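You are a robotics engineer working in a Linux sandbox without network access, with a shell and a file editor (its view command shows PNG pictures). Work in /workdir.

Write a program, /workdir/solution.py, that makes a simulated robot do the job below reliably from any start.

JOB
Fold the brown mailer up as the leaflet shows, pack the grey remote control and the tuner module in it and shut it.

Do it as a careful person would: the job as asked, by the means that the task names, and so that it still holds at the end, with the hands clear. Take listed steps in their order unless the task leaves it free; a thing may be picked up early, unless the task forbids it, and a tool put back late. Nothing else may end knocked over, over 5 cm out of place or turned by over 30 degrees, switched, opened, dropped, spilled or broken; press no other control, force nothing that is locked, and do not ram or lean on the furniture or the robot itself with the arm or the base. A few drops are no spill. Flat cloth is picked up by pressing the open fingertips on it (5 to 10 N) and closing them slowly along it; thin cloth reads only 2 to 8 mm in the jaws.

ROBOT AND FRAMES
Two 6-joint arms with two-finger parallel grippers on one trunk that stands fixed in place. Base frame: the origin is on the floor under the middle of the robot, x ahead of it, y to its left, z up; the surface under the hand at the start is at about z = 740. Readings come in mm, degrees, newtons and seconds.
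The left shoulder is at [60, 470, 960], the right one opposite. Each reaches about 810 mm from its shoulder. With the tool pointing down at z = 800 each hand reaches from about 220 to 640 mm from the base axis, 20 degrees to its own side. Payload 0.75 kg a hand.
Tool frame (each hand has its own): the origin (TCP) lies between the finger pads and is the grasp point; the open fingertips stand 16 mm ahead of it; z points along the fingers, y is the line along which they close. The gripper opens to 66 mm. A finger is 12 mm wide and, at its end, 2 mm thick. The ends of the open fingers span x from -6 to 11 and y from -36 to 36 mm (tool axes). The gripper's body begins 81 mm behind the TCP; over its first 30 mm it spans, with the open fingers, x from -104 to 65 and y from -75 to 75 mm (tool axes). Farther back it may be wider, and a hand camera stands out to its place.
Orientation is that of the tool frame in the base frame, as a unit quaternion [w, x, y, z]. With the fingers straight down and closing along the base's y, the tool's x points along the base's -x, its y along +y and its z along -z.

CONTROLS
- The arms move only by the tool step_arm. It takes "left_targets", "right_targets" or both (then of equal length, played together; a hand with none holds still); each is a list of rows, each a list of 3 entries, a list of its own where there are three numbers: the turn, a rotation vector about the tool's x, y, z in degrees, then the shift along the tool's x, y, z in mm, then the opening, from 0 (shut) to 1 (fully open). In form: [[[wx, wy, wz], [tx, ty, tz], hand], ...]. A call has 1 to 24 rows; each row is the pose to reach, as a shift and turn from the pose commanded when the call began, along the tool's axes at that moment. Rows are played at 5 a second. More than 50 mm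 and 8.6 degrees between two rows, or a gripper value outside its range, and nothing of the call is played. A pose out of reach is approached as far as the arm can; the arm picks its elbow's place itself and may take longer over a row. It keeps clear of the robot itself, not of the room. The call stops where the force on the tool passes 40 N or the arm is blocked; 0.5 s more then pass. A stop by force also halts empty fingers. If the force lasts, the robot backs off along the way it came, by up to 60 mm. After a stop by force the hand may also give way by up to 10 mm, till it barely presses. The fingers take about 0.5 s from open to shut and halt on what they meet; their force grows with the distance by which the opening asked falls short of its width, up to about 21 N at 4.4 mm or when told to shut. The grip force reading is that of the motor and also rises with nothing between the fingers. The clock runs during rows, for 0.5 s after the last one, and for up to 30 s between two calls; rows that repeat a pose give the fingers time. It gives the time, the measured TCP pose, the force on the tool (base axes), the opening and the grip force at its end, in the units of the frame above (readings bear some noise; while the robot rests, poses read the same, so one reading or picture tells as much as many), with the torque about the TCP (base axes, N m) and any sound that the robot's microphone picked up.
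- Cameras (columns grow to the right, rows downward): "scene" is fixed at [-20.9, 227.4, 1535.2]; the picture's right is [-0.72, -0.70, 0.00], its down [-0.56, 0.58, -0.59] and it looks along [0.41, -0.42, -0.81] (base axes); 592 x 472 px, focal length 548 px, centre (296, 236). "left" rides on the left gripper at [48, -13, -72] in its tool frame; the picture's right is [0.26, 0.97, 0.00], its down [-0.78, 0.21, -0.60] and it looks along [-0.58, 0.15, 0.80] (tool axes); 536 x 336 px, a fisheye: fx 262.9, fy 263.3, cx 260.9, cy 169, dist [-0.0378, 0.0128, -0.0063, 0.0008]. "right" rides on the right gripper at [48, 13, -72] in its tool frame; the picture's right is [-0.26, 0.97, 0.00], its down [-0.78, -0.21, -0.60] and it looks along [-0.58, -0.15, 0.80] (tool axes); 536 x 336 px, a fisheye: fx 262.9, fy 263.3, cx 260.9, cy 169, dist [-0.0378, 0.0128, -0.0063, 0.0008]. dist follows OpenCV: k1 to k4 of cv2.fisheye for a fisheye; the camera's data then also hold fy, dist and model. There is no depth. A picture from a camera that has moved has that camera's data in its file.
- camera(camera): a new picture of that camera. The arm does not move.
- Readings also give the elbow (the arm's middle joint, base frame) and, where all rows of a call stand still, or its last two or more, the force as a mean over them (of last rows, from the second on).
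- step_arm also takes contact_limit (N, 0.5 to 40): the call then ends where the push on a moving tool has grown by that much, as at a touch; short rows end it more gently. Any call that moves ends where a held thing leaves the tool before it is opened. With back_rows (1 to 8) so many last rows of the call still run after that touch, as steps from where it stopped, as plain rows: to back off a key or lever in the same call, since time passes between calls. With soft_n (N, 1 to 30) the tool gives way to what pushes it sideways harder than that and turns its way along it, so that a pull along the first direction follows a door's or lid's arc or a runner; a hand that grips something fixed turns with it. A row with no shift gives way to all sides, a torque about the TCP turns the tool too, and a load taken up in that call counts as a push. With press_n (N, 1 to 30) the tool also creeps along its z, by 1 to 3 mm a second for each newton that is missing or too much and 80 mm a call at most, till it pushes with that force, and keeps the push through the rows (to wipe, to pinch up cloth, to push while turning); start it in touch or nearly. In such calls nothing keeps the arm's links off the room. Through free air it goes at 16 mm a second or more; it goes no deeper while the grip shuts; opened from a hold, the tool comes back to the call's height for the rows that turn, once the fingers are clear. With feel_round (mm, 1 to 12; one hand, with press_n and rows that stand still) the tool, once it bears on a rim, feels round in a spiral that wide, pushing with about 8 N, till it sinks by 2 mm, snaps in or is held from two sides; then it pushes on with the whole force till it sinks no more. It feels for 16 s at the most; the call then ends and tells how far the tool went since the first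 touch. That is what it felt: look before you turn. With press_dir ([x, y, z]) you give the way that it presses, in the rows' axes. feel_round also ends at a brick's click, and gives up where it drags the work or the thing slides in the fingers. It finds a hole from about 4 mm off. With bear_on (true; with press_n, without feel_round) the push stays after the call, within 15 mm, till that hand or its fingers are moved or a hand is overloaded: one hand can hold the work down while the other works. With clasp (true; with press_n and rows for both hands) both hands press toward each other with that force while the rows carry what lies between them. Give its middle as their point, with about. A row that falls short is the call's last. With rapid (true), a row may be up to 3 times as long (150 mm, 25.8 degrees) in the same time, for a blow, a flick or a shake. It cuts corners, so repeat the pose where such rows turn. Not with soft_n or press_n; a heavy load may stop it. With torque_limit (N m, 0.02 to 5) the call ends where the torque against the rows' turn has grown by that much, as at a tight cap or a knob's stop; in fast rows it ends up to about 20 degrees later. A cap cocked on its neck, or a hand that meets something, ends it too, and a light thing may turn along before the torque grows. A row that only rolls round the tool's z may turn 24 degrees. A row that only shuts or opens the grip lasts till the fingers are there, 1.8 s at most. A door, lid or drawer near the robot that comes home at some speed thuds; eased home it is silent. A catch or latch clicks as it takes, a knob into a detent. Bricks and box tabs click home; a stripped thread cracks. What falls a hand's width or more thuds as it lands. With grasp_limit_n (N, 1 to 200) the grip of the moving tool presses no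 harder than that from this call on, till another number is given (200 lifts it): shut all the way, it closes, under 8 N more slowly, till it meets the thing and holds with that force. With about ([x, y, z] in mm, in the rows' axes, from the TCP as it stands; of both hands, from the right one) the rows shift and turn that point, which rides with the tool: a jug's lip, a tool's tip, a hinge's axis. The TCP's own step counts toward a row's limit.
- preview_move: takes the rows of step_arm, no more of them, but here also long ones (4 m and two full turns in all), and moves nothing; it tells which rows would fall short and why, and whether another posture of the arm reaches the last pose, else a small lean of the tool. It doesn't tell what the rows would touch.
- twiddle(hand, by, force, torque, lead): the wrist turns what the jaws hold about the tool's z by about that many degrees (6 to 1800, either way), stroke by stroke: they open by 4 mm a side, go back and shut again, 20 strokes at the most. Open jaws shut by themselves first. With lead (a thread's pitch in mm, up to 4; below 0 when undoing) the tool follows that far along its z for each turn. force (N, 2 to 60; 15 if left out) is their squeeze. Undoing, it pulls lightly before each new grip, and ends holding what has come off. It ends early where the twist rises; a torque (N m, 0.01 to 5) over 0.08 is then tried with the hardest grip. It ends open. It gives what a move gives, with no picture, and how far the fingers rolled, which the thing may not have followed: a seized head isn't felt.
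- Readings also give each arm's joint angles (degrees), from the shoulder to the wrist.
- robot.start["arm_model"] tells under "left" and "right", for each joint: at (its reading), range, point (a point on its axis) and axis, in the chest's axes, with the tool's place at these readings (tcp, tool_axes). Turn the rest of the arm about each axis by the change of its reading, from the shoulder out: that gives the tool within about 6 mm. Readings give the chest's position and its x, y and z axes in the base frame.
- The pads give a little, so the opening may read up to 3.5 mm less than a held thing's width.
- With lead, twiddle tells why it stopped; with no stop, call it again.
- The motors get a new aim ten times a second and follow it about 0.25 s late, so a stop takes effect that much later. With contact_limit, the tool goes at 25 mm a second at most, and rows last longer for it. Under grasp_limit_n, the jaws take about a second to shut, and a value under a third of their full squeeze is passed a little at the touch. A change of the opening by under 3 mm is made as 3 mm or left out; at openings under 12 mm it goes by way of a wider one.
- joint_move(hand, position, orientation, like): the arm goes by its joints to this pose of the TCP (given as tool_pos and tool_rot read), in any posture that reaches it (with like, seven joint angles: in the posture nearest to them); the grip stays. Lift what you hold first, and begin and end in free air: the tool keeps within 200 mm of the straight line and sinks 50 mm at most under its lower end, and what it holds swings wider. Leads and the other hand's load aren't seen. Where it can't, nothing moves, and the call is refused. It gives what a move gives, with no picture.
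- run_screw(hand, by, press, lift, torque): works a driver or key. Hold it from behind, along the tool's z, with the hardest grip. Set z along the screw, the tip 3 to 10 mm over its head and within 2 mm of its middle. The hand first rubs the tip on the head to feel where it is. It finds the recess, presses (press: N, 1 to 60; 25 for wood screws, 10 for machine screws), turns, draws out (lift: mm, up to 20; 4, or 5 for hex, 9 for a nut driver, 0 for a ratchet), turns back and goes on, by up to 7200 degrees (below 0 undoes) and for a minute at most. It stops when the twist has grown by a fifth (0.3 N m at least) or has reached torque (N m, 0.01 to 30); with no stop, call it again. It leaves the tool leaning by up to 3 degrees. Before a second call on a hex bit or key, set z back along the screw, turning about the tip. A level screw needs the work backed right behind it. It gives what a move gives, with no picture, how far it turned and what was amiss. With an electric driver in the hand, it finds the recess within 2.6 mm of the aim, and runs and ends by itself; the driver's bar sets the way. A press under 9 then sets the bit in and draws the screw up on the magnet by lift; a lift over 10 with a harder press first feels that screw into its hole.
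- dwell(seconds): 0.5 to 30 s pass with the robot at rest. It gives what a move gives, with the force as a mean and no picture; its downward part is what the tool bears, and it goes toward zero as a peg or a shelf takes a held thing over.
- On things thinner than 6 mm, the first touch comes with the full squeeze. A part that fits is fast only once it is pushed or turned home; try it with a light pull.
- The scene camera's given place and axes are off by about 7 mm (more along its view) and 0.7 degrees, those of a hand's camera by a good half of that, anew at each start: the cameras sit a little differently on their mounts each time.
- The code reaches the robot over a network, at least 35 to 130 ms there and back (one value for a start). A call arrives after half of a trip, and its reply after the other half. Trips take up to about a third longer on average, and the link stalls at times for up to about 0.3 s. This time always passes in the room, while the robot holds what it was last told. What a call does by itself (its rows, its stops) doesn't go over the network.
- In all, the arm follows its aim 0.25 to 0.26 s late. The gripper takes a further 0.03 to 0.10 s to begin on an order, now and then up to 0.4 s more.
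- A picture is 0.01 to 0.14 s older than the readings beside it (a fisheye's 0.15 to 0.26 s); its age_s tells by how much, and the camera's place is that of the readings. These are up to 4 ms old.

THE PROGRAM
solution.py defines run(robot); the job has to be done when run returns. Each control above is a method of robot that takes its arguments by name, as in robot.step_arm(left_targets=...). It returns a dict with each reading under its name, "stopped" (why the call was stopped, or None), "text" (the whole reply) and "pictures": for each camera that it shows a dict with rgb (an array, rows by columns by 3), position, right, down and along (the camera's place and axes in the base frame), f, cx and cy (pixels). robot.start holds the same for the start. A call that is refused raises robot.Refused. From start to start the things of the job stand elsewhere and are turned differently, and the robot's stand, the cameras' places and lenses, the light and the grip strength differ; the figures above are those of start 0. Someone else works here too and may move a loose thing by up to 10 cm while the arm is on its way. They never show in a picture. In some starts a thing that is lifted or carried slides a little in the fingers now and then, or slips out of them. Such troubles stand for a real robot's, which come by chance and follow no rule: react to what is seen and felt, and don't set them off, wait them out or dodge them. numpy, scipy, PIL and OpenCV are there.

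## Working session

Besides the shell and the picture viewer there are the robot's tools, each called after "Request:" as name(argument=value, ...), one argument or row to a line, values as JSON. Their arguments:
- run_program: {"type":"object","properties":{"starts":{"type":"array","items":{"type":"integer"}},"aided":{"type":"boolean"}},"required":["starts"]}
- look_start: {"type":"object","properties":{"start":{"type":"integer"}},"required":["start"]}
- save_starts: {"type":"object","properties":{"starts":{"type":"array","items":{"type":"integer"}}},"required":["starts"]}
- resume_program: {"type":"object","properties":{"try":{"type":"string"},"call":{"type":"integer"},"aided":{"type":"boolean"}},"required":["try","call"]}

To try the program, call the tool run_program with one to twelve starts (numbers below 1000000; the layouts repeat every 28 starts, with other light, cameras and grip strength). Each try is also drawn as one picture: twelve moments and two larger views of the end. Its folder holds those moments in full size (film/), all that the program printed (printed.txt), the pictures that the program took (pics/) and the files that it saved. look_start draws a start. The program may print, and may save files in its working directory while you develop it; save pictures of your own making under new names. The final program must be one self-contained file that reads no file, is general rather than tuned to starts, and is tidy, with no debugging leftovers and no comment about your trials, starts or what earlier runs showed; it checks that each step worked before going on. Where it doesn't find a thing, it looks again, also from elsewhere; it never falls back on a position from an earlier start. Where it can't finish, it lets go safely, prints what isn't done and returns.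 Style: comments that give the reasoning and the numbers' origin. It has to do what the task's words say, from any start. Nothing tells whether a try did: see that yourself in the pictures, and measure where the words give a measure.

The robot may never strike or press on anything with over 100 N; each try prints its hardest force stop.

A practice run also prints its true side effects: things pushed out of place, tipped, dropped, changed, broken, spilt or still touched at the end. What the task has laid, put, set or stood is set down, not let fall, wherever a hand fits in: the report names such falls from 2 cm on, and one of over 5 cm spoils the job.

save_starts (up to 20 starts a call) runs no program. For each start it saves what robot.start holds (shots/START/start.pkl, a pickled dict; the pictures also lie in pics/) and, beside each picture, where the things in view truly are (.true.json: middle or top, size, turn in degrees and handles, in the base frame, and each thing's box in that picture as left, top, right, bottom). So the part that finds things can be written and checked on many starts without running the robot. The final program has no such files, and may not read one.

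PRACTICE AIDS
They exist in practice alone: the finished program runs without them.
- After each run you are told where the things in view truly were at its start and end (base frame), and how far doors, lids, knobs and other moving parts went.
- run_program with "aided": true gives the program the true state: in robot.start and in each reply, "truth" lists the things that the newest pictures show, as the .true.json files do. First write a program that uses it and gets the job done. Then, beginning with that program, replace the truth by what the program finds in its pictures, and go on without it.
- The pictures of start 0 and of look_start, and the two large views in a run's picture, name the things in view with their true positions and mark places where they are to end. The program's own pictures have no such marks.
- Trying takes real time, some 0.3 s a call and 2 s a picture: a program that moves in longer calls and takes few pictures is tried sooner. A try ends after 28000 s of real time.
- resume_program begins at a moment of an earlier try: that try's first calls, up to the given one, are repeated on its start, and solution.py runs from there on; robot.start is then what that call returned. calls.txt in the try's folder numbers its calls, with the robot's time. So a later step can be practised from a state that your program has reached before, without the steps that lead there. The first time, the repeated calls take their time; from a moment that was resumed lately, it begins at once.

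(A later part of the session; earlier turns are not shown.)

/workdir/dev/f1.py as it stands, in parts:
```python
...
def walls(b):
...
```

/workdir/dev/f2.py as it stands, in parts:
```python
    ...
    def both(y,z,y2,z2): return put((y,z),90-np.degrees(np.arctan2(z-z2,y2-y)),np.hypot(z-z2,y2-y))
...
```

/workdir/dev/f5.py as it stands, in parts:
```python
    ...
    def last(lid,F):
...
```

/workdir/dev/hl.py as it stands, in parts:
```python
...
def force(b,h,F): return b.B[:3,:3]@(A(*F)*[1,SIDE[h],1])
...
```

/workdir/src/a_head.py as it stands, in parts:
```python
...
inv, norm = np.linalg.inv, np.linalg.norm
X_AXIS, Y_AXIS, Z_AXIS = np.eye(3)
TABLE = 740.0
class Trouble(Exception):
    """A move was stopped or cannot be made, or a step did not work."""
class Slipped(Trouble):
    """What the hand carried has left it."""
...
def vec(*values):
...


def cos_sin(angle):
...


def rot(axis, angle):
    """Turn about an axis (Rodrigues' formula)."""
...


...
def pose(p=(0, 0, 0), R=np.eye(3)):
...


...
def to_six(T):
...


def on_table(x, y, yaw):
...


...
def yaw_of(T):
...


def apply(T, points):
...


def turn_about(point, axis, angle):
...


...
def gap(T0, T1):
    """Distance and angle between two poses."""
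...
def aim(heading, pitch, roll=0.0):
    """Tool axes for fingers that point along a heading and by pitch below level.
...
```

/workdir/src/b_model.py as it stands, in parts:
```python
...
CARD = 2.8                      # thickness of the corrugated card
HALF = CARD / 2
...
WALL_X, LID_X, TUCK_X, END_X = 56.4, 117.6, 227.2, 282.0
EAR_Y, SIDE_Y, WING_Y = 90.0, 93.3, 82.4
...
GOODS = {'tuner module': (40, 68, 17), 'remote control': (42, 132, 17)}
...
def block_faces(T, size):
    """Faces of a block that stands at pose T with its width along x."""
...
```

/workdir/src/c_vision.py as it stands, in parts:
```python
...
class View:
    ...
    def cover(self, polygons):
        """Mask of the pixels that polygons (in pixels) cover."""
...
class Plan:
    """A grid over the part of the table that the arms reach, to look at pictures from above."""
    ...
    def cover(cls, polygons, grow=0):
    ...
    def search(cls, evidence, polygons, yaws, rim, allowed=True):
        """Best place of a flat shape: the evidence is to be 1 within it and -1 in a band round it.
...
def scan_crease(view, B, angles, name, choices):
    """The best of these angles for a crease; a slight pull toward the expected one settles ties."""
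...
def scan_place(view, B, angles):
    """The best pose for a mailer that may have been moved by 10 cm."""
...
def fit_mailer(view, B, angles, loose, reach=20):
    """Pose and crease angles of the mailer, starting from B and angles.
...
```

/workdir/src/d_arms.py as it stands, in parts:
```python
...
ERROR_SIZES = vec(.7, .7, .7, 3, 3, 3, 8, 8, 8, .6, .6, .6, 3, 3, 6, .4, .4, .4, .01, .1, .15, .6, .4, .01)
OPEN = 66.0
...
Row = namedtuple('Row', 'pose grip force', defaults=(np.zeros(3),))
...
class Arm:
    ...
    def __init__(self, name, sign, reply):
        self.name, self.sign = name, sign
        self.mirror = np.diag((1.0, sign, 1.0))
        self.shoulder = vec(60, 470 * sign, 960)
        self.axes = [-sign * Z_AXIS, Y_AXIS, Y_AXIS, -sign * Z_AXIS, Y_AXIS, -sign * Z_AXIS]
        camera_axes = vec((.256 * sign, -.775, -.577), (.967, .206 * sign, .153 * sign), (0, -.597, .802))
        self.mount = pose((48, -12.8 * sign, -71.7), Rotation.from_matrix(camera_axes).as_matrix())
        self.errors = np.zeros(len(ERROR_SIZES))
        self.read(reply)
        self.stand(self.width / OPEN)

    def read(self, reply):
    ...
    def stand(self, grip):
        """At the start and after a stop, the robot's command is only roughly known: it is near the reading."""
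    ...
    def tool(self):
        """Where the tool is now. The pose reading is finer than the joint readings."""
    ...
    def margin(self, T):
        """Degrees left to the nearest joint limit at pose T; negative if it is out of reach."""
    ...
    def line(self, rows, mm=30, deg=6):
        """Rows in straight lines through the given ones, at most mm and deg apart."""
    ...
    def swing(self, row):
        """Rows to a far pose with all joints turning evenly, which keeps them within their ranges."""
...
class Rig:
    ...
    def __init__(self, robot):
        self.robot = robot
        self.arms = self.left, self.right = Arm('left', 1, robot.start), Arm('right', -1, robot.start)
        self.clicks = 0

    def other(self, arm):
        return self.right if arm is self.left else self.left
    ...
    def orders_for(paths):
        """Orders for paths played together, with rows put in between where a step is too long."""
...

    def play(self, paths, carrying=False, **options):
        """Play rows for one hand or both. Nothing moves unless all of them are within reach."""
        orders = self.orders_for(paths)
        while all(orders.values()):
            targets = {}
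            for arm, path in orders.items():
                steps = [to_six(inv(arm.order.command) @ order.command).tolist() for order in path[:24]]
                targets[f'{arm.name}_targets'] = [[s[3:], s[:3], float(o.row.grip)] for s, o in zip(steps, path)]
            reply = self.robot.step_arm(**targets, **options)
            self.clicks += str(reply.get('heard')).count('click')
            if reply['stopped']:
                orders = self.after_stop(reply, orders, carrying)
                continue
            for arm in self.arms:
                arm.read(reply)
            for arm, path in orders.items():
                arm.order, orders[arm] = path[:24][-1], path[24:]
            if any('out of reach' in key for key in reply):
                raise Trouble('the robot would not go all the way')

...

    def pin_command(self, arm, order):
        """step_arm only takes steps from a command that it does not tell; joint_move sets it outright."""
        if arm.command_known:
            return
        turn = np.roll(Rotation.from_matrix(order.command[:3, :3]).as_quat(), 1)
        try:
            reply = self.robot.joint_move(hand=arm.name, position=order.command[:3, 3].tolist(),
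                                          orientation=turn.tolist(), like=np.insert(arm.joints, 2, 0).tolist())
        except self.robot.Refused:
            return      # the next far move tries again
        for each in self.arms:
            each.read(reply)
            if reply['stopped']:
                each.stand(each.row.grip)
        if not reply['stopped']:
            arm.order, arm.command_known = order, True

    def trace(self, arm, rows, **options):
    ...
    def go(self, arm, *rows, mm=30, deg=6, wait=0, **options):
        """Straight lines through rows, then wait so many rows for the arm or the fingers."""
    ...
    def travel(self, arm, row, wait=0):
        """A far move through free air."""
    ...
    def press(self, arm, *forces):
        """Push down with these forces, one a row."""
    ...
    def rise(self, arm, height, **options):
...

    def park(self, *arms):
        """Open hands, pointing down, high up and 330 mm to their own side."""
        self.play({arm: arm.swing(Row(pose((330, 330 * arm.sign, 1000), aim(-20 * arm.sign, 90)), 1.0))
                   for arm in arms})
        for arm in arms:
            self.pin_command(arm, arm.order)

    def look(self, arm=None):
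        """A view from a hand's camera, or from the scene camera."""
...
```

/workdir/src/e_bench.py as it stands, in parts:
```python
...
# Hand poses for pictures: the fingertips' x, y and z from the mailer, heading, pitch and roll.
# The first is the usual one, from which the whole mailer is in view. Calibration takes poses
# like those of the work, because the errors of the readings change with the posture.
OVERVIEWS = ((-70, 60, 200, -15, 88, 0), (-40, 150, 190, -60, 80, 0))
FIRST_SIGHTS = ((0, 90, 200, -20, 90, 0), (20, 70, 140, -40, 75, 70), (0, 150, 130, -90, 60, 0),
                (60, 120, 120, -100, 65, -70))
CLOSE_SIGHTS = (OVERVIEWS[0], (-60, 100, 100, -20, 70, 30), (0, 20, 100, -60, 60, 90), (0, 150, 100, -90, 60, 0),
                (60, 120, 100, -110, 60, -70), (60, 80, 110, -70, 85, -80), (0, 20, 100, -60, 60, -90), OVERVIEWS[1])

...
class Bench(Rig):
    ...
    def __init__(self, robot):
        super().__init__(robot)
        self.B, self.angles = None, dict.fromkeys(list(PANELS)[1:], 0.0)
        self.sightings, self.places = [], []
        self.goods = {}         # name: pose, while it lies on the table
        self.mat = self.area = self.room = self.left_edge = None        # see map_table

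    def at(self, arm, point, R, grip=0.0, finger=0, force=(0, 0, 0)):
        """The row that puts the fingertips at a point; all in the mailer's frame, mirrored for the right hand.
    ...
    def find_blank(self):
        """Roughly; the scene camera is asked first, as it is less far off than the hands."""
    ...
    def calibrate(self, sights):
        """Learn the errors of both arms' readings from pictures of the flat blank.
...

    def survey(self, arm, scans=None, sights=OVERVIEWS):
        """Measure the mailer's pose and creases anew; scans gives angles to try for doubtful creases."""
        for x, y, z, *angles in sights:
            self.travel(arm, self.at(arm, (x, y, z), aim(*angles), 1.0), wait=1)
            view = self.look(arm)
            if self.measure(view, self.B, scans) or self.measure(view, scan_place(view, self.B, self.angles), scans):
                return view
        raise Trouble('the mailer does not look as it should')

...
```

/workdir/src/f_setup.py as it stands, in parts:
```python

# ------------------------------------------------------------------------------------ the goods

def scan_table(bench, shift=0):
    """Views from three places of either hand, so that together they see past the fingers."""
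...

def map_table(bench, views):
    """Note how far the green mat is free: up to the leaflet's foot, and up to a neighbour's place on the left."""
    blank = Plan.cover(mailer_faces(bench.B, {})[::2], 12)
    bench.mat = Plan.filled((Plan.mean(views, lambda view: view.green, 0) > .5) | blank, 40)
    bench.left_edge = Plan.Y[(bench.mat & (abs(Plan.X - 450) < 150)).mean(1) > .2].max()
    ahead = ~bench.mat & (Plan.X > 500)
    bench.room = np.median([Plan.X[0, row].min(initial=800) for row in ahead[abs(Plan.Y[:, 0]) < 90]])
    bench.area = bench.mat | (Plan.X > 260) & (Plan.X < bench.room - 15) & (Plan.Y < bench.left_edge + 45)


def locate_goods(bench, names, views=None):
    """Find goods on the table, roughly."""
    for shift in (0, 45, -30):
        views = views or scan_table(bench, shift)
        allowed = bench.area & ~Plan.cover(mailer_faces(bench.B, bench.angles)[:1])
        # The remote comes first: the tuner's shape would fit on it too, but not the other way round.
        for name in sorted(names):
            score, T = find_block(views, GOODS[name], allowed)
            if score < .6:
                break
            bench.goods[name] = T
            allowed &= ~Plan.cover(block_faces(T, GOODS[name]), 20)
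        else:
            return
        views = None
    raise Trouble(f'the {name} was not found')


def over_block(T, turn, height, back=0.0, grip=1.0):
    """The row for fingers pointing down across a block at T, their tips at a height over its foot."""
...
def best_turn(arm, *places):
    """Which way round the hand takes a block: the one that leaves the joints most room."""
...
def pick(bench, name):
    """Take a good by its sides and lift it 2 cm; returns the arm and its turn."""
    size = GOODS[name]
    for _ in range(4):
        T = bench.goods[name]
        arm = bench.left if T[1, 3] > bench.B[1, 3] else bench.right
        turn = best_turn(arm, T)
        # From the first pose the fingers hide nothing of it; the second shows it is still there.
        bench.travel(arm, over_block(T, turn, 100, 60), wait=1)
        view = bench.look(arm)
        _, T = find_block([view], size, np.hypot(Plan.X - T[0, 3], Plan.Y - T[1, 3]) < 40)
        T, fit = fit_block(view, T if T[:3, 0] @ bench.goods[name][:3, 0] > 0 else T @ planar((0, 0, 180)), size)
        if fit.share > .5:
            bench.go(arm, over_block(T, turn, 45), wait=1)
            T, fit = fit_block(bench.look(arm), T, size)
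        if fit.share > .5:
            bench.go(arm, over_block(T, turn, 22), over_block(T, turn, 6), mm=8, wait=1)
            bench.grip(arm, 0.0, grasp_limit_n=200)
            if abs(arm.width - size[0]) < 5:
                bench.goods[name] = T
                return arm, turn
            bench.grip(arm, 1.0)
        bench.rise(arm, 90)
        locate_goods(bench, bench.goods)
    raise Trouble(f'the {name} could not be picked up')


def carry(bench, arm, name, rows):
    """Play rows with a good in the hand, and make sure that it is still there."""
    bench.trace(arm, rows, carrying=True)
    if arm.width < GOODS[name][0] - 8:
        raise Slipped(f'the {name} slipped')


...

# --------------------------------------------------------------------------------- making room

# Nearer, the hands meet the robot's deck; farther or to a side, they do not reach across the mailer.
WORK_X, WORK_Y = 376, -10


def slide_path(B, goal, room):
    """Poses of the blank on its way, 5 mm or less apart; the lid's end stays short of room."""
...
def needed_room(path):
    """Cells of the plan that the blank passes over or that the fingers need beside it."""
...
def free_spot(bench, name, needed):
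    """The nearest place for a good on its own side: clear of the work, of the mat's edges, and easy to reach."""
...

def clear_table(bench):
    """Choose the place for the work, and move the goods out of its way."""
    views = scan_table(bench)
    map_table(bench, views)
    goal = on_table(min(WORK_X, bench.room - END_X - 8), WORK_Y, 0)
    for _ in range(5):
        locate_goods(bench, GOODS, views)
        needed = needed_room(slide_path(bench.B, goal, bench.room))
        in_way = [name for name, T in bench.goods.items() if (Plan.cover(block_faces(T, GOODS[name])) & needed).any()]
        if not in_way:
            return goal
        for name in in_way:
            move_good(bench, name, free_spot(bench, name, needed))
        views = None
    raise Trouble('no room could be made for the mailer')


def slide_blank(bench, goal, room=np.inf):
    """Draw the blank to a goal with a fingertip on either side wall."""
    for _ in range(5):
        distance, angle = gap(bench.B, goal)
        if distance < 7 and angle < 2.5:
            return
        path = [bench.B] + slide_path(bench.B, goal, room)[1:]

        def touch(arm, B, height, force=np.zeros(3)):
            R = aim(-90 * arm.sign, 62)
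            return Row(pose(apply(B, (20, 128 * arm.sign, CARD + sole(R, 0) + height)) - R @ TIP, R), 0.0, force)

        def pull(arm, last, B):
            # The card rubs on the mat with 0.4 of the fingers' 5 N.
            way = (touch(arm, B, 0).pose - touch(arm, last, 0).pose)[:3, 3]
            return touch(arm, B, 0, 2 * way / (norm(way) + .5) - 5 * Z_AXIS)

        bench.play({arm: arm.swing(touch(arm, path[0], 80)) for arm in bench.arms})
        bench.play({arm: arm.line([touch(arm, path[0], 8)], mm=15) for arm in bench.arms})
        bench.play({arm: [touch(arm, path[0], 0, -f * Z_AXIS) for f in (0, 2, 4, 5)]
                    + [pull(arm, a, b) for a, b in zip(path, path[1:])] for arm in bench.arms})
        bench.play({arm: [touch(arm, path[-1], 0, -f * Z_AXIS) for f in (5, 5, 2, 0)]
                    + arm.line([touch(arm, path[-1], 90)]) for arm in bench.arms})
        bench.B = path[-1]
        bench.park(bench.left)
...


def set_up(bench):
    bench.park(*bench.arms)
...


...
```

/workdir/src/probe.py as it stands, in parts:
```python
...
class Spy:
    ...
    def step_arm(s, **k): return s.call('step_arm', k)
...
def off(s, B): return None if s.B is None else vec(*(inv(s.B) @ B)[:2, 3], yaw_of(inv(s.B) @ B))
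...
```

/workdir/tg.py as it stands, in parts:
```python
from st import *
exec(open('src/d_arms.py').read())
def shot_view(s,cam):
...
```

```bash
cd /workdir && cp -r src dev/src_094 && python3 - <<'E'
p='src/d_arms.py'; s=open(p).read()
a=s.index("    def play(self"); b=s.index("    def pin_command(")
s=s[:a]+'''    def play(self, paths, **options):
        """Play rows for one hand or both. Nothing moves unless all of them are within reach."""
        orders, stops = self.orders_for(paths), 0
        self.movers = list(paths)
        while all(orders.values()):
            targets = {}
            for arm, path in orders.items():
                steps = [to_six(inv(arm.order.command) @ order.command).tolist() for order in path[:24]]
                targets[f'{arm.name}_targets'] = [[s[3:], s[:3], float(o.row.grip)] for s, o in zip(steps, path)]
            reply = self.robot.step_arm(**targets, **options)
            self.clicks += str(reply.get('heard')).count('click')
            for arm in self.arms:
                arm.read(reply)
            if reply['stopped']:
                stops += 1
                orders = self.after_stop(reply['stopped'], orders, stops)
                continue
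            for arm, path in orders.items():
                arm.order, orders[arm] = path[:24][-1], path[24:]
            if any('out of reach' in key for key in reply):
                for arm in orders:
                    arm.stand(arm.row.grip)
                raise Trouble('the robot would not go all the way')

    def after_stop(self, why, orders, stops):
        """Orders for the rest of a move that was cut short, if it is safe to go on.

        That is so when card has slid out of the jaws, or when the other hand, which only holds the
        mailer down, felt a jolt. Any stop ends that hand's push, so the push is taken up again.
        """
        row, hand = re.search(r'row (\\d+)', why), re.search(r'\\((left|right) hand', why)
        done = int(row[1]) if row else 1
        holders = [arm for arm in self.arms if arm not in orders]
        harmless = stops < 4 and ('left the tool' in why or hand and hand[1] in [arm.name for arm in holders])
        slipped = 'left the tool' in why and any(arm.load for arm in orders)
        orders = {arm: path[min(done, len(path)) - 1:] for arm, path in orders.items()}
        wanted = {**{arm: arm.order for arm in holders}, **{arm: path[0] for arm, path in orders.items()}}
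        for arm, order in wanted.items():
            arm.stand(order.row.grip)
        for arm in wanted if harmless and not slipped else holders:
            self.pin_command(arm, wanted[arm])
        if slipped or not harmless:
            raise (Slipped if slipped else Trouble)(why)
        return self.orders_for({arm: [order.row for order in path] for arm, path in orders.items()})

'''+s[b:]
s=s.replace("""        self.errors = np.zeros(len(ERROR_SIZES))
""","""        self.errors = np.zeros(len(ERROR_SIZES))
        self.load = None        # the name of the good in the hand
""")
s=s.replace("""        self.clicks = 0

    def other""","""        self.movers, self.clicks = [], 0

    def other""")
s=s.replace("""    def park(self, *arms):""","""    def back_out(self, arm):
        \"\"\"Let go and get clear from wherever a move ended: back along the tapered fingers, then up.\"\"\"
        grip = min((arm.width + 16) / OPEN, 1.0)
        self.trace(arm, [Row(arm.tool(), grip)] * 3, grasp_limit_n=200)
        for way in (-arm.row.pose[:3, 2], Z_AXIS):
            rows = []
            for distance in range(12, 85, 12):
                T = pose(distance * way) @ arm.row.pose
                if T[2, 3] > TABLE + 250 or arm.margin(T) < 3:
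                    break
                rows.append(Row(T, grip))
            if rows:
                self.trace(arm, rows)

    def park(self, *arms):""")
open(p,'w').write(s)

p='src/e_bench.py'; s=open(p).read()
s=s.replace("""# The first is the usual one, from which the whole mailer is in view. Calibration takes poses
# like those of the work, because the errors of the readings change with the posture.
OVERVIEWS = ((-70, 60, 200, -15, 88, 0), (-40, 150, 190, -60, 80, 0))
""","""# Two show the whole mailer. Calibration takes poses like those of the work, because the errors
# of the readings change with the posture.
ABOVE, ASIDE = (-70, 60, 200, -15, 88, 0), (-40, 150, 190, -60, 80, 0)
""")
s=s.replace("OVERVIEWS[0]","ABOVE").replace("OVERVIEWS[1]","ASIDE")
s=s.replace("""        self.sightings, self.places = [], []
""","""        self.doubts = {}        # crease: the angles to try for it in the next survey
        self.sightings, self.places = [], []
""")
s=s.replace("""        self.mat = self.area = self.room = self.left_edge = None        # see map_table
""","""        self.mat = self.area = self.room = self.left_edge = self.home = None        # see map_table
""")
a=s.index("    def survey(")
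s=s[:a]+'''    def expect(self, name, angle, most=100):
        """A crease is being worked: it should come to rest at this angle, but may be anywhere up to most."""
        self.angles[name], self.doubts[name] = angle, np.linspace(0, most, 13)

    def survey(self, arm, sights=(ABOVE, ASIDE)):
        """Measure the mailer's pose and creases anew, from the first of these poses that shows it well."""
        for x, y, z, *angles in sights:
            self.travel(arm, self.at(arm, (x, y, z), aim(*angles), 1.0), wait=1)
            view = self.look(arm)
            if self.measure(view, self.B) or self.measure(view, scan_place(view, self.B, self.angles)):
                return view
        raise Trouble('the mailer does not look as it should')

    def measure(self, view, B):
        """Fit the mailer to a view, and keep the result if most of the silhouette agrees."""
        # A crease that has not been worked springs back flat; a worked one may rest some degrees off.
        loose = {name: 5 if abs(angle) > 5 else 1 for name, angle in self.angles.items()}
        angles = self.angles
        for _ in range(2):
            for name, choices in self.doubts.items():
                angles = {**angles, name: scan_crease(view, B, angles, name, choices)}
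                loose[name] = 8
            B, angles, fit = fit_mailer(view, B, angles, loose)
        if fit.count < 60 or fit.share < .5:
            return False
        self.B, self.angles = B, {name: angle if loose[name] > 1 else 0.0 for name, angle in angles.items()}
        self.doubts = {}
        return True

    def is_near(self, goal, mm, deg):
        distance, angle = gap(self.B, goal)
        return distance < mm and angle < deg
'''
open(p,'w').write(s)

p='src/f_setup.py'; s=open(p).read()
s=s.replace("""def map_table(bench, views):
    \"\"\"Note how far the green mat is free: up to the leaflet's foot, and up to a neighbour's place on the left.\"\"\"""","""def map_table(bench, views):
    \"\"\"Note how far the green mat is free: up to the leaflet's foot, and to a neighbour's place on the left.\"\"\"""")
s=s.replace("""(Plan.Y < bench.left_edge + 45)
""","""(Plan.Y < bench.left_edge + 45)
    bench.home = on_table(min(WORK_X, bench.room - END_X - 8), WORK_Y, 0)
""")
s=s.replace('''"""Take a good by its sides and lift it 2 cm; returns the arm and its turn."""''','''"""Take a good by its sides; returns the arm."""''')
s=s.replace("""                bench.goods[name] = T
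                return arm, turn
""","""                bench.goods[name], arm.load = T, name
                return arm
""")
a=s.index("def carry("); b=s.index("# --------------------------------------------------------------------------------- making room")
s=s[:a]+'''def carry(bench, arm, rows):
    """Play rows with a good in the hand, and make sure that it is still there."""
    bench.trace(arm, rows)
    if arm.width < GOODS[arm.load][0] - 8:
        raise Slipped(f'the {arm.load} slipped')


def set_down(bench, arm, T):
    """Lower the good in the hand onto the table at T, from just above."""
    turn = min((90, -90), key=lambda turn: gap(over_block(T, turn, 0).pose, arm.row.pose)[1])
    carry(bench, arm, arm.line([over_block(T, turn, height, grip=0.0) for height in (36, 12)], mm=15))
    bench.go(arm, over_block(T, turn, 5, grip=0.0), mm=3, wait=1)
    bench.goods[arm.load], arm.load = T, None
    bench.grip(arm, 1.0)
    bench.rise(arm, 90)


def put_back(bench, arm):
    """Return the good in the hand to where it was taken from, passing over the mailer's walls."""
    T = bench.goods[arm.load]
    height = max(TABLE + 135 - arm.row.pose[2, 3], 0)
    carry(bench, arm, arm.line([Row(pose(height * Z_AXIS) @ arm.row.pose, 0.0)], mm=15))
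    carry(bench, arm, arm.swing(over_block(T, best_turn(arm, T), 120, grip=0.0)))
    set_down(bench, arm, T)


def move_good(bench, name, spot):
    """Carry a good to a free spot, 3 cm over the table so that it has not far to fall."""
    arm = pick(bench, name)
    T = bench.goods[name]
    turn = best_turn(arm, T)
    goal = max((on_table(*spot, yaw_of(T) + d) for d in range(-75, 76, 15)),
               key=lambda G: min(arm.margin(over_block(G, turn, 6).pose), 20) - abs(G[0, 1]) * 5)
    carry(bench, arm, arm.line([over_block(T, turn, 36, grip=0.0)], mm=15))
    set_down(bench, arm, goal)


'''+s[b:]
s=s.replace('''# --------------------------------------------------------------------------------- making room

# Nearer, the hands meet the robot's deck; farther or to a side, they do not reach across the mailer.
WORK_X, WORK_Y = 376, -10

''','''# --------------------------------------------------------------------------------- making room
''')
s=s.replace('''# ------------------------------------------------------------------------------------ the goods
''','''# ------------------------------------------------------------------------- the table and the goods

# Where the mailer is worked on. Nearer, the hands meet the robot's deck; farther or to a side,
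# they do not reach across it.
WORK_X, WORK_Y = 376, -10

''')
a=s.index("def clear_table("); b=s.index("def slide_blank(")
s=s[:a]+'''def clear_table(bench):
    """Move the goods out of the blank's way and of the place for the work."""
    views = scan_table(bench)
    map_table(bench, views)
    for _ in range(5):
        locate_goods(bench, GOODS, views)
        needed = needed_room(slide_path(bench.B, bench.home, bench.room))
        in_way = [name for name, T in bench.goods.items() if (Plan.cover(block_faces(T, GOODS[name])) & needed).any()]
        if not in_way:
            return
        for name in in_way:
            move_good(bench, name, free_spot(bench, name, needed))
        views = None
    raise Trouble('no room could be made for the mailer')


'''+s[b:]
s=s.replace("""        distance, angle = gap(bench.B, goal)
        if distance < 7 and angle < 2.5:
""","""        if bench.is_near(goal, 7, 2.5):
""")
a=s.index("def set_up(")
s=s[:a]+'''def bring_blank(bench):
    clear_table(bench)
    slide_blank(bench, bench.home, bench.room)
    bench.park(*bench.arms)


def set_up(bench):
    bench.park(*bench.arms)
    bench.find_blank()
    bench.calibrate(FIRST_SIGHTS)


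def make_room(bench):
    bring_blank(bench)
    bench.calibrate(CLOSE_SIGHTS)
'''
open(p,'w').write(s)
E
cat > src/g_fold.py <<'E'


# -------------------------------------------------------------------------------- folding the tray
# A crease of this card springs back fully from 12 degrees, and from more to about 0.58 of the
# excess. So a flap that is to stay upright is first folded nearly double.

HOLD = 12       # N on the floor panel: far more than it takes to bend a crease (2 to 3 N)
RAISED = 14     # degrees from which a fingertip fits under a flap's edge


def sole(R, finger):
    """How far the lowest corner of a fingertip lies under the middle of its inner edge."""
    return -min((R @ (x, finger * y, 0))[2] for x in (-5.5, 5.5) for y in (0, 2))


def hold_floor(bench, arm, x=0, pitch=60):
    """Pin the floor panel with shut fingertips; the other hand looks whether they are on it."""
    R, before = aim(-90, pitch, 180), bench.B
    bench.travel(arm, bench.at(arm, (x, 42, 85), R))
    bench.go(arm, bench.at(arm, (x, 42, 10), R), mm=15)
    bench.trace(arm, [bench.at(arm, (x, 42, 4), R, force=(0, 0, -HOLD * k)) for k in (.2, .4, .7, 1)])
    bench.survey(bench.other(arm))
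    if not bench.is_near(before, 20, 8):
        raise Trouble('the mailer has been moved')


def let_go(bench, arm):
    bench.press(arm, .6 * HOLD, .3 * HOLD, 0)
    bench.rise(arm, 80)


def slide_tray(bench, arm, x, y):
    """Slide the mailer by the wall that the hand holds, and set it square."""
    goal = on_table(x, y, 0)
    bench.go(arm, Row(goal @ inv(bench.B) @ arm.row.pose, 0.0, -Z_AXIS), mm=5, deg=1.5, wait=1)
    bench.B = goal


def beside(bench, arm, x, y, z, pitch, grip=1.0, force=(0, 0, 0)):
    """The row for the outer finger's tip at a side flap; its jaws close across the flap's edge."""
    R = aim(-90, pitch, -90)
    return bench.at(arm, (x, y, z + sole(R, 1)), R, grip, 1, force)


def pry_up(bench, arm, x, edge, length, squeeze, top, depth):
    """Lift a side flap off the table by its edge, to the angle top.

    No finger fits under flat card. So the outer pad stands on the table, aiming depth under it; the
    jaws press it against the edge with a set force, and it rises, taking the edge along by friction.
    The inner finger stays in the air, and the other hand takes up the push.
    """
    holder, hinge = bench.other(arm), edge - length

    def row(y, z, angle=0.0, share=0.0, grip=1.0):
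        c, s = cos_sin(angle)
        return beside(bench, arm, x, y, z, 81, force=.75 * squeeze * share * vec(0, -c, -s))._replace(grip=grip)

    def braced(shares):
        # The card's friction on the mat bears 4 N of the squeeze.
        push = row(edge, 0, share=1 - 4 / squeeze).force
        return [holder.row._replace(force=-HOLD * Z_AXIS - k * push) for k in shares]

    bench.travel(arm, row(edge + 7, 80))
    bench.go(arm, row(edge + 7, 5), mm=15)
    bench.go(arm, row(edge + 7, -depth), row(edge + 2, -depth), mm=2)
    bench.play({arm: [row(edge, -depth, 0, k, 0.0) for k in (.3, .6, 1)], holder: braced((.3, .6, 1))},
               grasp_limit_n=squeeze)
    arc = [(hinge + length * cos_sin(a)[0], length * cos_sin(a)[1], a) for a in range(1, top + 1)]
    bench.trace(arm, [row(*place, 1, 0.0) for place in arc])
    y, z, _ = arc[-1]
    bench.play({arm: [row(y, z + 1, top, .5), row(y + 5, z + 3)], holder: braced((.5, 0))}, grasp_limit_n=200)
    bench.go(arm, row(edge + 7, z + 3), mm=15)


def crease_ear(bench, arm, name, depth):
    """Fold an ear in to 160 degrees, from where it springs back upright."""
    end, flat = 1 if 'back' in name else -1, bench.angles[name] < 30

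    def row(y, z, angle=0):
        # The hand stands upright at the front, where the deck is near; at the back it leans to reach.
        return beside(bench, arm, 82 * end, y, z, np.interp(angle, (80, 140), (65 if end > 0 else 80, 80)), .8)

    def under(angle):
        (c, s), r = cos_sin(angle), np.interp(angle, (10, 45), (48, 42))
        return row(EAR_Y + r * c + HALF * s, r * s - HALF * c, angle)

    bench.expect(name, 86)
    if flat:
        pry_up(bench, arm, 82 * end, 143, 53, 4, 53, depth)
    else:
        bench.travel(arm, beside(bench, arm, 82 * end, 150, 80, 80))
    bench.go(arm, row(149, 6), row(138, 7), *map(under, range(20, 161, 10)), mm=10, wait=2)
    bench.go(arm, row(80, 45, 160), row(100, 70, 160), row(100, 110, 160))


def bend_inner(bench, arm, depth):
    """Bend an inner side wall up, so that a finger fits under it; its crease is twice an ear's length."""
    bench.expect(f'{arm.name} inner', 20, 45)
    pry_up(bench, arm, -3, 221, 60, 9, 46, depth)
    bench.rise(arm, 80)


def prepare_side(bench, arm):
    """Crease both ears of a side, and bend its inner wall."""
    holder, inner = bench.other(arm), f'{arm.name} inner'
    ears = f'{arm.name} back ear', f'{arm.name} front ear'
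    if not bench.is_near(bench.home, 20, 6):
        bring_blank(bench)
    hold_floor(bench, holder)
    for depth in (1.5, 3, 2, 4):
        for ear in ears:
            if bench.angles[ear] < 75:
                crease_ear(bench, arm, ear, depth)
        if bench.angles[inner] < RAISED:
            bend_inner(bench, arm, depth)
        bench.survey(arm)
        if bench.angles[inner] >= RAISED and all(bench.angles[ear] >= 75 for ear in ears):
            bench.park(arm)
            let_go(bench, holder)
            return bench.park(holder)
    raise Trouble(f'the flaps on the {arm.name} could not be lifted')


def prepare_left(bench):
    prepare_side(bench, bench.left)


def prepare_right(bench):
    prepare_side(bench, bench.right)


def tilt_wall(bench, name):
    """Bend the back or the front wall up by its right ear, so that a finger fits under it."""
    left, right = bench.arms
    end, R, pinch = (1, aim(0, 96), (36, 36)) if name == 'back' else (-1, aim(0, 76), (30, 38))
    point = vec((WALL_X + pinch[0]) * end, EAR_Y + 1, HALF + pinch[1]) + 10 * R[:, 2]

    def row(angle, grip=0.0, over=0):
        T = turn_about((WALL_X * end, 0, HALF), -end * Y_AXIS, angle) @ pose(point, R)
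        return bench.at(right, T[:3, 3] + (0, 0, over), T[:3, :3], grip)

    hold_floor(bench, left)
    for _ in range(3):
        now = bench.angles[name]
        bench.expect(name, 18, 42)
        bench.travel(right, row(now, .4, 60))
        bench.go(right, row(now, .4), mm=15, wait=1)
        bench.grip(right, 0.0, grasp_limit_n=200)
        # Beyond 54 degrees the hand's camera would meet the other ear.
        bench.trace(right, map(row, [*np.arange(now, 54, 3), 54, 54, 49, 44, 39, 34]))
        bench.grip(right, .3)
        bench.rise(right, 70)
        bench.survey(right)
        if bench.angles[name] > 8:
            bench.park(right)
            let_go(bench, left)
            return bench.park(left)
    raise Trouble(f'the {name} wall could not be lifted')


def tilt_back(bench):
    if not bench.is_near(bench.home, 20, 6):
        bring_blank(bench)
    tilt_wall(bench, 'back')


def tilt_front(bench):
    # With the lid off the table there is room under the leaning leaflet.
    if not bench.is_near(on_table(WORK_X, WORK_Y, 0), 9, 4):
        slide_blank(bench, on_table(WORK_X, WORK_Y, 0))
    tilt_wall(bench, 'front')


def raise_front(bench, arm):
    """Push the front wall upright with one finger, and end holding it between both."""
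    def row(x, z, grip=1.0, upright=0.0, force=0.0):
        R = rot(X_AXIS, -15 * upright) @ aim(0, 84 + 6 * upright, -90)
        return bench.at(arm, (x, 44, z + sole(aim(0, 84, -90), 1)), R, grip, 1, (force, 0, 0))

    def under(angle, r, grip=1.0):
        c, s = cos_sin(angle)
        return row(-WALL_X - r * c - HALF * s, max(r * s - HALF * c, 0), grip, np.interp(angle, (30, 90), (0, 1)),
                   grip * np.interp(angle, (0, 30, 90), (1, 1.6, 2.5)))

    bench.expect('front', 87)
    bench.travel(arm, row(-125, 80))
    bench.go(arm, row(-125, 4), mm=15, wait=1)
    bench.go(arm, row(-112, 4), mm=4)
    bench.trace(arm, [under(a, np.interp(a, (0, 50), (56, 46))) for a in (*range(6, 31, 3), *range(35, 91, 5))])
    bench.trace(arm, [under(90, r, grip) for r, grip in ((43, .8), (40, .6), (38, .4), (36, .2), (36, 0), (36, 0))])


def astride(bench, arm, x, z, pitch, grip, y=EAR_Y + 1):
    """The row for fingers that reach in over the front wall, one on each side of a side wall."""
    R = aim(0, pitch, 180)
    return bench.at(arm, (x, y, z + sole(R, 0)), R, grip)


def prop_front(bench, arm):
    """Stand the open fingers astride the front ear: they pin the floor and keep the front wall up."""
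    bench.travel(arm, astride(bench, arm, 0, 100, 56, .4))
    bench.go(arm, astride(bench, arm, 10, 35, 48, .4), astride(bench, arm, 23, 9, 44, .4), mm=12, wait=1)
    bench.go(arm, astride(bench, arm, 26, CARD, 44, .4), mm=3, wait=1)
    bench.press(arm, 3, 6, 10, 13)


def raise_back(bench, arm):
    """Raise the back wall by the lid's far end, where it takes least force, till its ear is in the other hand."""
    holder, start = bench.other(arm), bench.angles['back']

    def row(angle, inward, away=(0, 0, 0)):
        # The lower finger goes under the tuck from the side, and the hand rolls as the lid rises.
        share = np.interp(angle, (16, 90), (0, 1))
        point = vec(WALL_X + 200, 78.5, 0) + inward * vec(.33, -.82, -.47)
        R = aim(-68 - 4 * share, 28, -62 + 52 * share)
        return bench.at(arm, apply(turn_about((WALL_X, 0, HALF), -Y_AXIS, angle), point) + away, R, 1.0, 1)

    bench.expect('back', 87)
    bench.travel(arm, row(start - 3, -25, (0, 0, 60)))
    bench.go(arm, row(start - 3, 16, (0, 35, 0)), row(start - 3, 16), mm=12)
    # The lid's own crease gives by some degrees, so the push goes on to 96.
    bench.trace(arm, [row(a, np.interp(a, (start, start + 20), (16, 32))) for a in np.linspace(start, 96, 31)])
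    bench.trace(holder, [holder.row._replace(grip=0.0, force=-10 * Z_AXIS)] * 3, grasp_limit_n=200)
    bench.go(arm, row(86, 32), row(86, -25), mm=10)


def check_upright(bench, arm, name):
    bench.expect(name, 87)
    bench.survey(arm, (ASIDE, ABOVE))
    if bench.angles[name] < 78:
        raise Trouble(f'the {name} wall does not stand')


def at_side(bench, arm, y, z, pitch, width=0.0, force=(0, 0)):
    """The row for the inner finger's tip at a side wall, 22 mm ahead of its middle to miss the lid."""
    R = aim(-90, pitch, -90) @ rot(Y_AXIS, -12)
    return bench.at(arm, (-22, y, z), R, width / OPEN, -1, (0, *force))


def round_side(bench, arm, angle, r, force=0.0, pitch=62, width=0):
    """The row for that tip at an angle and a distance from the outer wall's crease; pitch and width are the last."""
    y, z = (SIDE_Y, HALF) + r * vec(*cos_sin(angle))
    return at_side(bench, arm, y, z, np.interp(angle, (55, 88), (50, pitch)), np.interp(angle, (45, 65), (0, width)),
                   force * vec(*cos_sin(angle + 95)))


def steer_tips(bench, arm, *stations):
    """Lead the fingertips through stations: y and z of the inner tip, of the outer tip, and of the force."""
    rows = []
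    for a, b in zip(stations, stations[1:]):
        for y, z, outer_y, outer_z, *force in np.linspace(a, b, 5)[1:]:
            across = outer_y - y, z - outer_z
            rows.append(at_side(bench, arm, y, z, np.degrees(np.arctan2(*across)), norm(across), force))
    bench.trace(arm, rows)


def lift_side(bench, arm):
    """Lift a side by its bent inner wall, the only part that a finger fits under; it then rests at 50 degrees."""
    bench.expect(f'{arm.name} outer', 50, 90)
    bench.travel(arm, at_side(bench, arm, 232, 45, 50))
    bench.go(arm, at_side(bench, arm, 226, 10, 50), mm=12, wait=1)
    bench.go(arm, *(at_side(bench, arm, y, z, 50) for y, z in ((214, 10), (209, 21), (201, 31), (186, 31), (171, 34))),
             mm=4)
    bench.trace(arm, [round_side(bench, arm, a, np.interp(a, (25, 50), (84, 90)), 1) for a in range(25, 98, 3)]
                + [round_side(bench, arm, a, 92) for a in range(89, 45, -7)])


def roll_side(bench, arm):
    """Push the outer wall upright, and fold the narrow top over the ears.

    The inner finger bears on the inner wall 7 mm from its crease, where it has twice the lever on
    the top's crease, so that one yields. It presses down rather than in, which would tip the tray.
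    """
    bench.travel(arm, round_side(bench, arm, 40, 92))
    bench.go(arm, round_side(bench, arm, 40, 74), mm=5)
    bench.trace(arm, [round_side(bench, arm, a, 74, 1, 76, 22) for a in range(42, 91, 3)])
    steer_tips(bench, arm, (93.3, 75.4, 114.5, 70, -1, 0), (90.5, 74.5, 112, 69, -1.5, -4), (87.5, 72.5, 109, 67, -2, -8),
               (85.5, 68.5, 107, 63, -2, -10), (84, 64, 105, 58, -2, -10))
    bench.angles.update({f'{arm.name} top': 50.0, f'{arm.name} inner': 60.0})
    steer_tips(bench, arm, (84, 64, 105, 58, -2, -10), (78, 55, 100, 50, -1, -4), (68, 40, 98, 40, 0, 0))


def straddle_side(bench, arm):
    """Take a rolled side that has sprung open between the jaws, and stand it upright."""
    start = min(bench.angles[f'{arm.name} outer'], 89)

    def row(angle, r):
        (c, s), width = cos_sin(angle), np.interp(angle, (50, 90), (56, 30))
        y, z = (SIDE_Y, HALF) + r * vec(c, s) + (width - 4.5) * vec(-s, c)
        return at_side(bench, arm, y, z, max(angle, 50), width)

    bench.travel(arm, row(start - 4, 120))
    bench.go(arm, row(start - 4, 48), mm=8)
    bench.trace(arm, [row(a, r) for a, r in np.linspace((start - 4, 48), (90, 39), 16)])


def seat_tabs(bench, arm):
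    """Pinch the inner wall against the outer one and slide down them, which draws the tabs into their slots."""
    def row(z, pitch=90, grip=0.0, force=0.0):
        return at_side(bench, arm, 90.5, z, pitch, force=(0, -force))._replace(grip=grip)

    steer_tips(bench, arm, (68, 40, 98, 40, 0, 0), (65, 29, 96, 33, 0, 0), (73, 28.5, 95, 32, 0, 0),
               (80, 30.5, 95, 32, 0, 0), (87, 33, 95, 32, 0, 0))
    bench.trace(arm, [row(32, pitch) for pitch in (83, 83, 86, 90, 90)])
    bench.trace(arm, [row(z, force=min(12, 3 * (32 - z))) for z in (31, *range(30, 17, -2), 18)], grasp_limit_n=14)
    for _ in range(2):
        if bench.clicks < 2:
            # The tabs stick on the floor; a harder pinch lower down has twice the effect on them.
            bench.go(arm, row(26, 93, .21), wait=2, grasp_limit_n=200)
            bench.go(arm, row(17, 93, .21), mm=3, wait=1)
            bench.grip(arm, 0.0)
            bench.trace(arm, [row(17 - k, 93, force=2 * k) for k in range(1, 9)])
    bench.trace(arm, [Row(arm.tool() @ pose((0, 0, -3)), .4)] * 3, grasp_limit_n=200)
    bench.rise(arm, 60)


def press_top(bench, arm):
    """The tabs click at 80 degrees of the top's crease; a press on the top takes them the last millimetre."""
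    bench.go(arm, at_side(bench, arm, 89, 80, 90), wait=3)
    bench.go(arm, at_side(bench, arm, 89, 69, 90), mm=4, wait=1)
    bench.trace(arm, [at_side(bench, arm, 89, 65, 90, force=(0, -force)) for force in (3, 6, 9, 12, 15, 17, 17)])
    bench.rise(arm, 30)


def lock_side(bench, arm):
    """Roll a side wall over its ears till both tabs click; a new try goes on from how the wall is found."""
    outer, top, inner = (f'{arm.name} {part}' for part in ('outer', 'top', 'inner'))
    bench.clicks = 0
    for _ in range(4):
        try:
            if bench.angles[outer] < 30:
                if bench.angles[inner] < RAISED - 4:
                    bend_inner(bench, arm, 2.5)
                lift_side(bench, arm)
            (roll_side if bench.angles[top] + bench.angles[inner] < 75 else straddle_side)(bench, arm)
            seat_tabs(bench, arm)
            if bench.clicks >= 2:
                press_top(bench, arm)
                bench.angles.update(dict.fromkeys((outer, top, inner), 90.0))
        except Trouble:
            bench.back_out(arm)
        bench.expect(outer, bench.angles[outer], 90)
        if bench.clicks < 2:
            bench.expect(inner, bench.angles[inner], 120)
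        bench.survey(arm, (ASIDE, ABOVE))
        if bench.angles[outer] < 78:
            bench.clicks = 0
        elif bench.clicks >= 2:
            return bench.park(arm)
    raise Trouble(f'the tabs of the {arm.name} wall did not click home')


def fold_right(bench):
    """Raise the front and back walls; the left hand keeps them up till the right side locks them."""
    left, right = bench.arms
    hold_floor(bench, left, 22, 66)
    raise_front(bench, right)
    let_go(bench, left)
    check_upright(bench, left, 'front')
    prop_front(bench, left)
    bench.grip(right, .3)
    bench.rise(right, 70)
    check_upright(bench, right, 'front')
    raise_back(bench, right)
    check_upright(bench, right, 'back')
    lock_side(bench, right)
    bench.go(left, Row(left.row.pose, .4), wait=2)
    bench.rise(left, 90)
    bench.go(left, astride(bench, left, -10, 130, 60, .4))
    bench.park(left)


def fold_left(bench):
    """The right hand holds the tray by its finished wall while the left one rolls the other."""
    left, right = bench.arms

    def row(x, z, pitch=50):
        return astride(bench, right, x, z, pitch, .45, 89)

    bench.survey(right)
    bench.travel(right, row(-6, 100, 58))
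    bench.go(right, row(6, 40, 53), row(18, 9), mm=12, wait=1)
    # The left hand's body will reach 363 mm out, and the neighbour's things begin 35 mm beyond the mat.
    aside = np.clip(bench.left_edge - 335, -70, WORK_Y)
    if not bench.is_near(on_table(WORK_X, aside, 0), 12, 5):
        bench.grip(right, 0.0, grasp_limit_n=200)
        slide_tray(bench, right, WORK_X, aside)
        bench.go(right, row(18, 9), wait=2)
    bench.go(right, row(18, CARD), mm=3, wait=1)
    bench.press(right, 3, 6, 10, 13)
    bench.grip(right, 0.0, grasp_limit_n=200)
    bench.survey(left, (ASIDE, ABOVE))
    lock_side(bench, left)
    bench.press(right, 8, 4, 1)
    slide_tray(bench, right, WORK_X, WORK_Y)
    bench.go(right, Row(right.row.pose, .45), wait=2)
    bench.go(right, row(6, 40, 53), row(-6, 110, 58), mm=15)
    bench.park(right)
E
```

```text
(no output)
```

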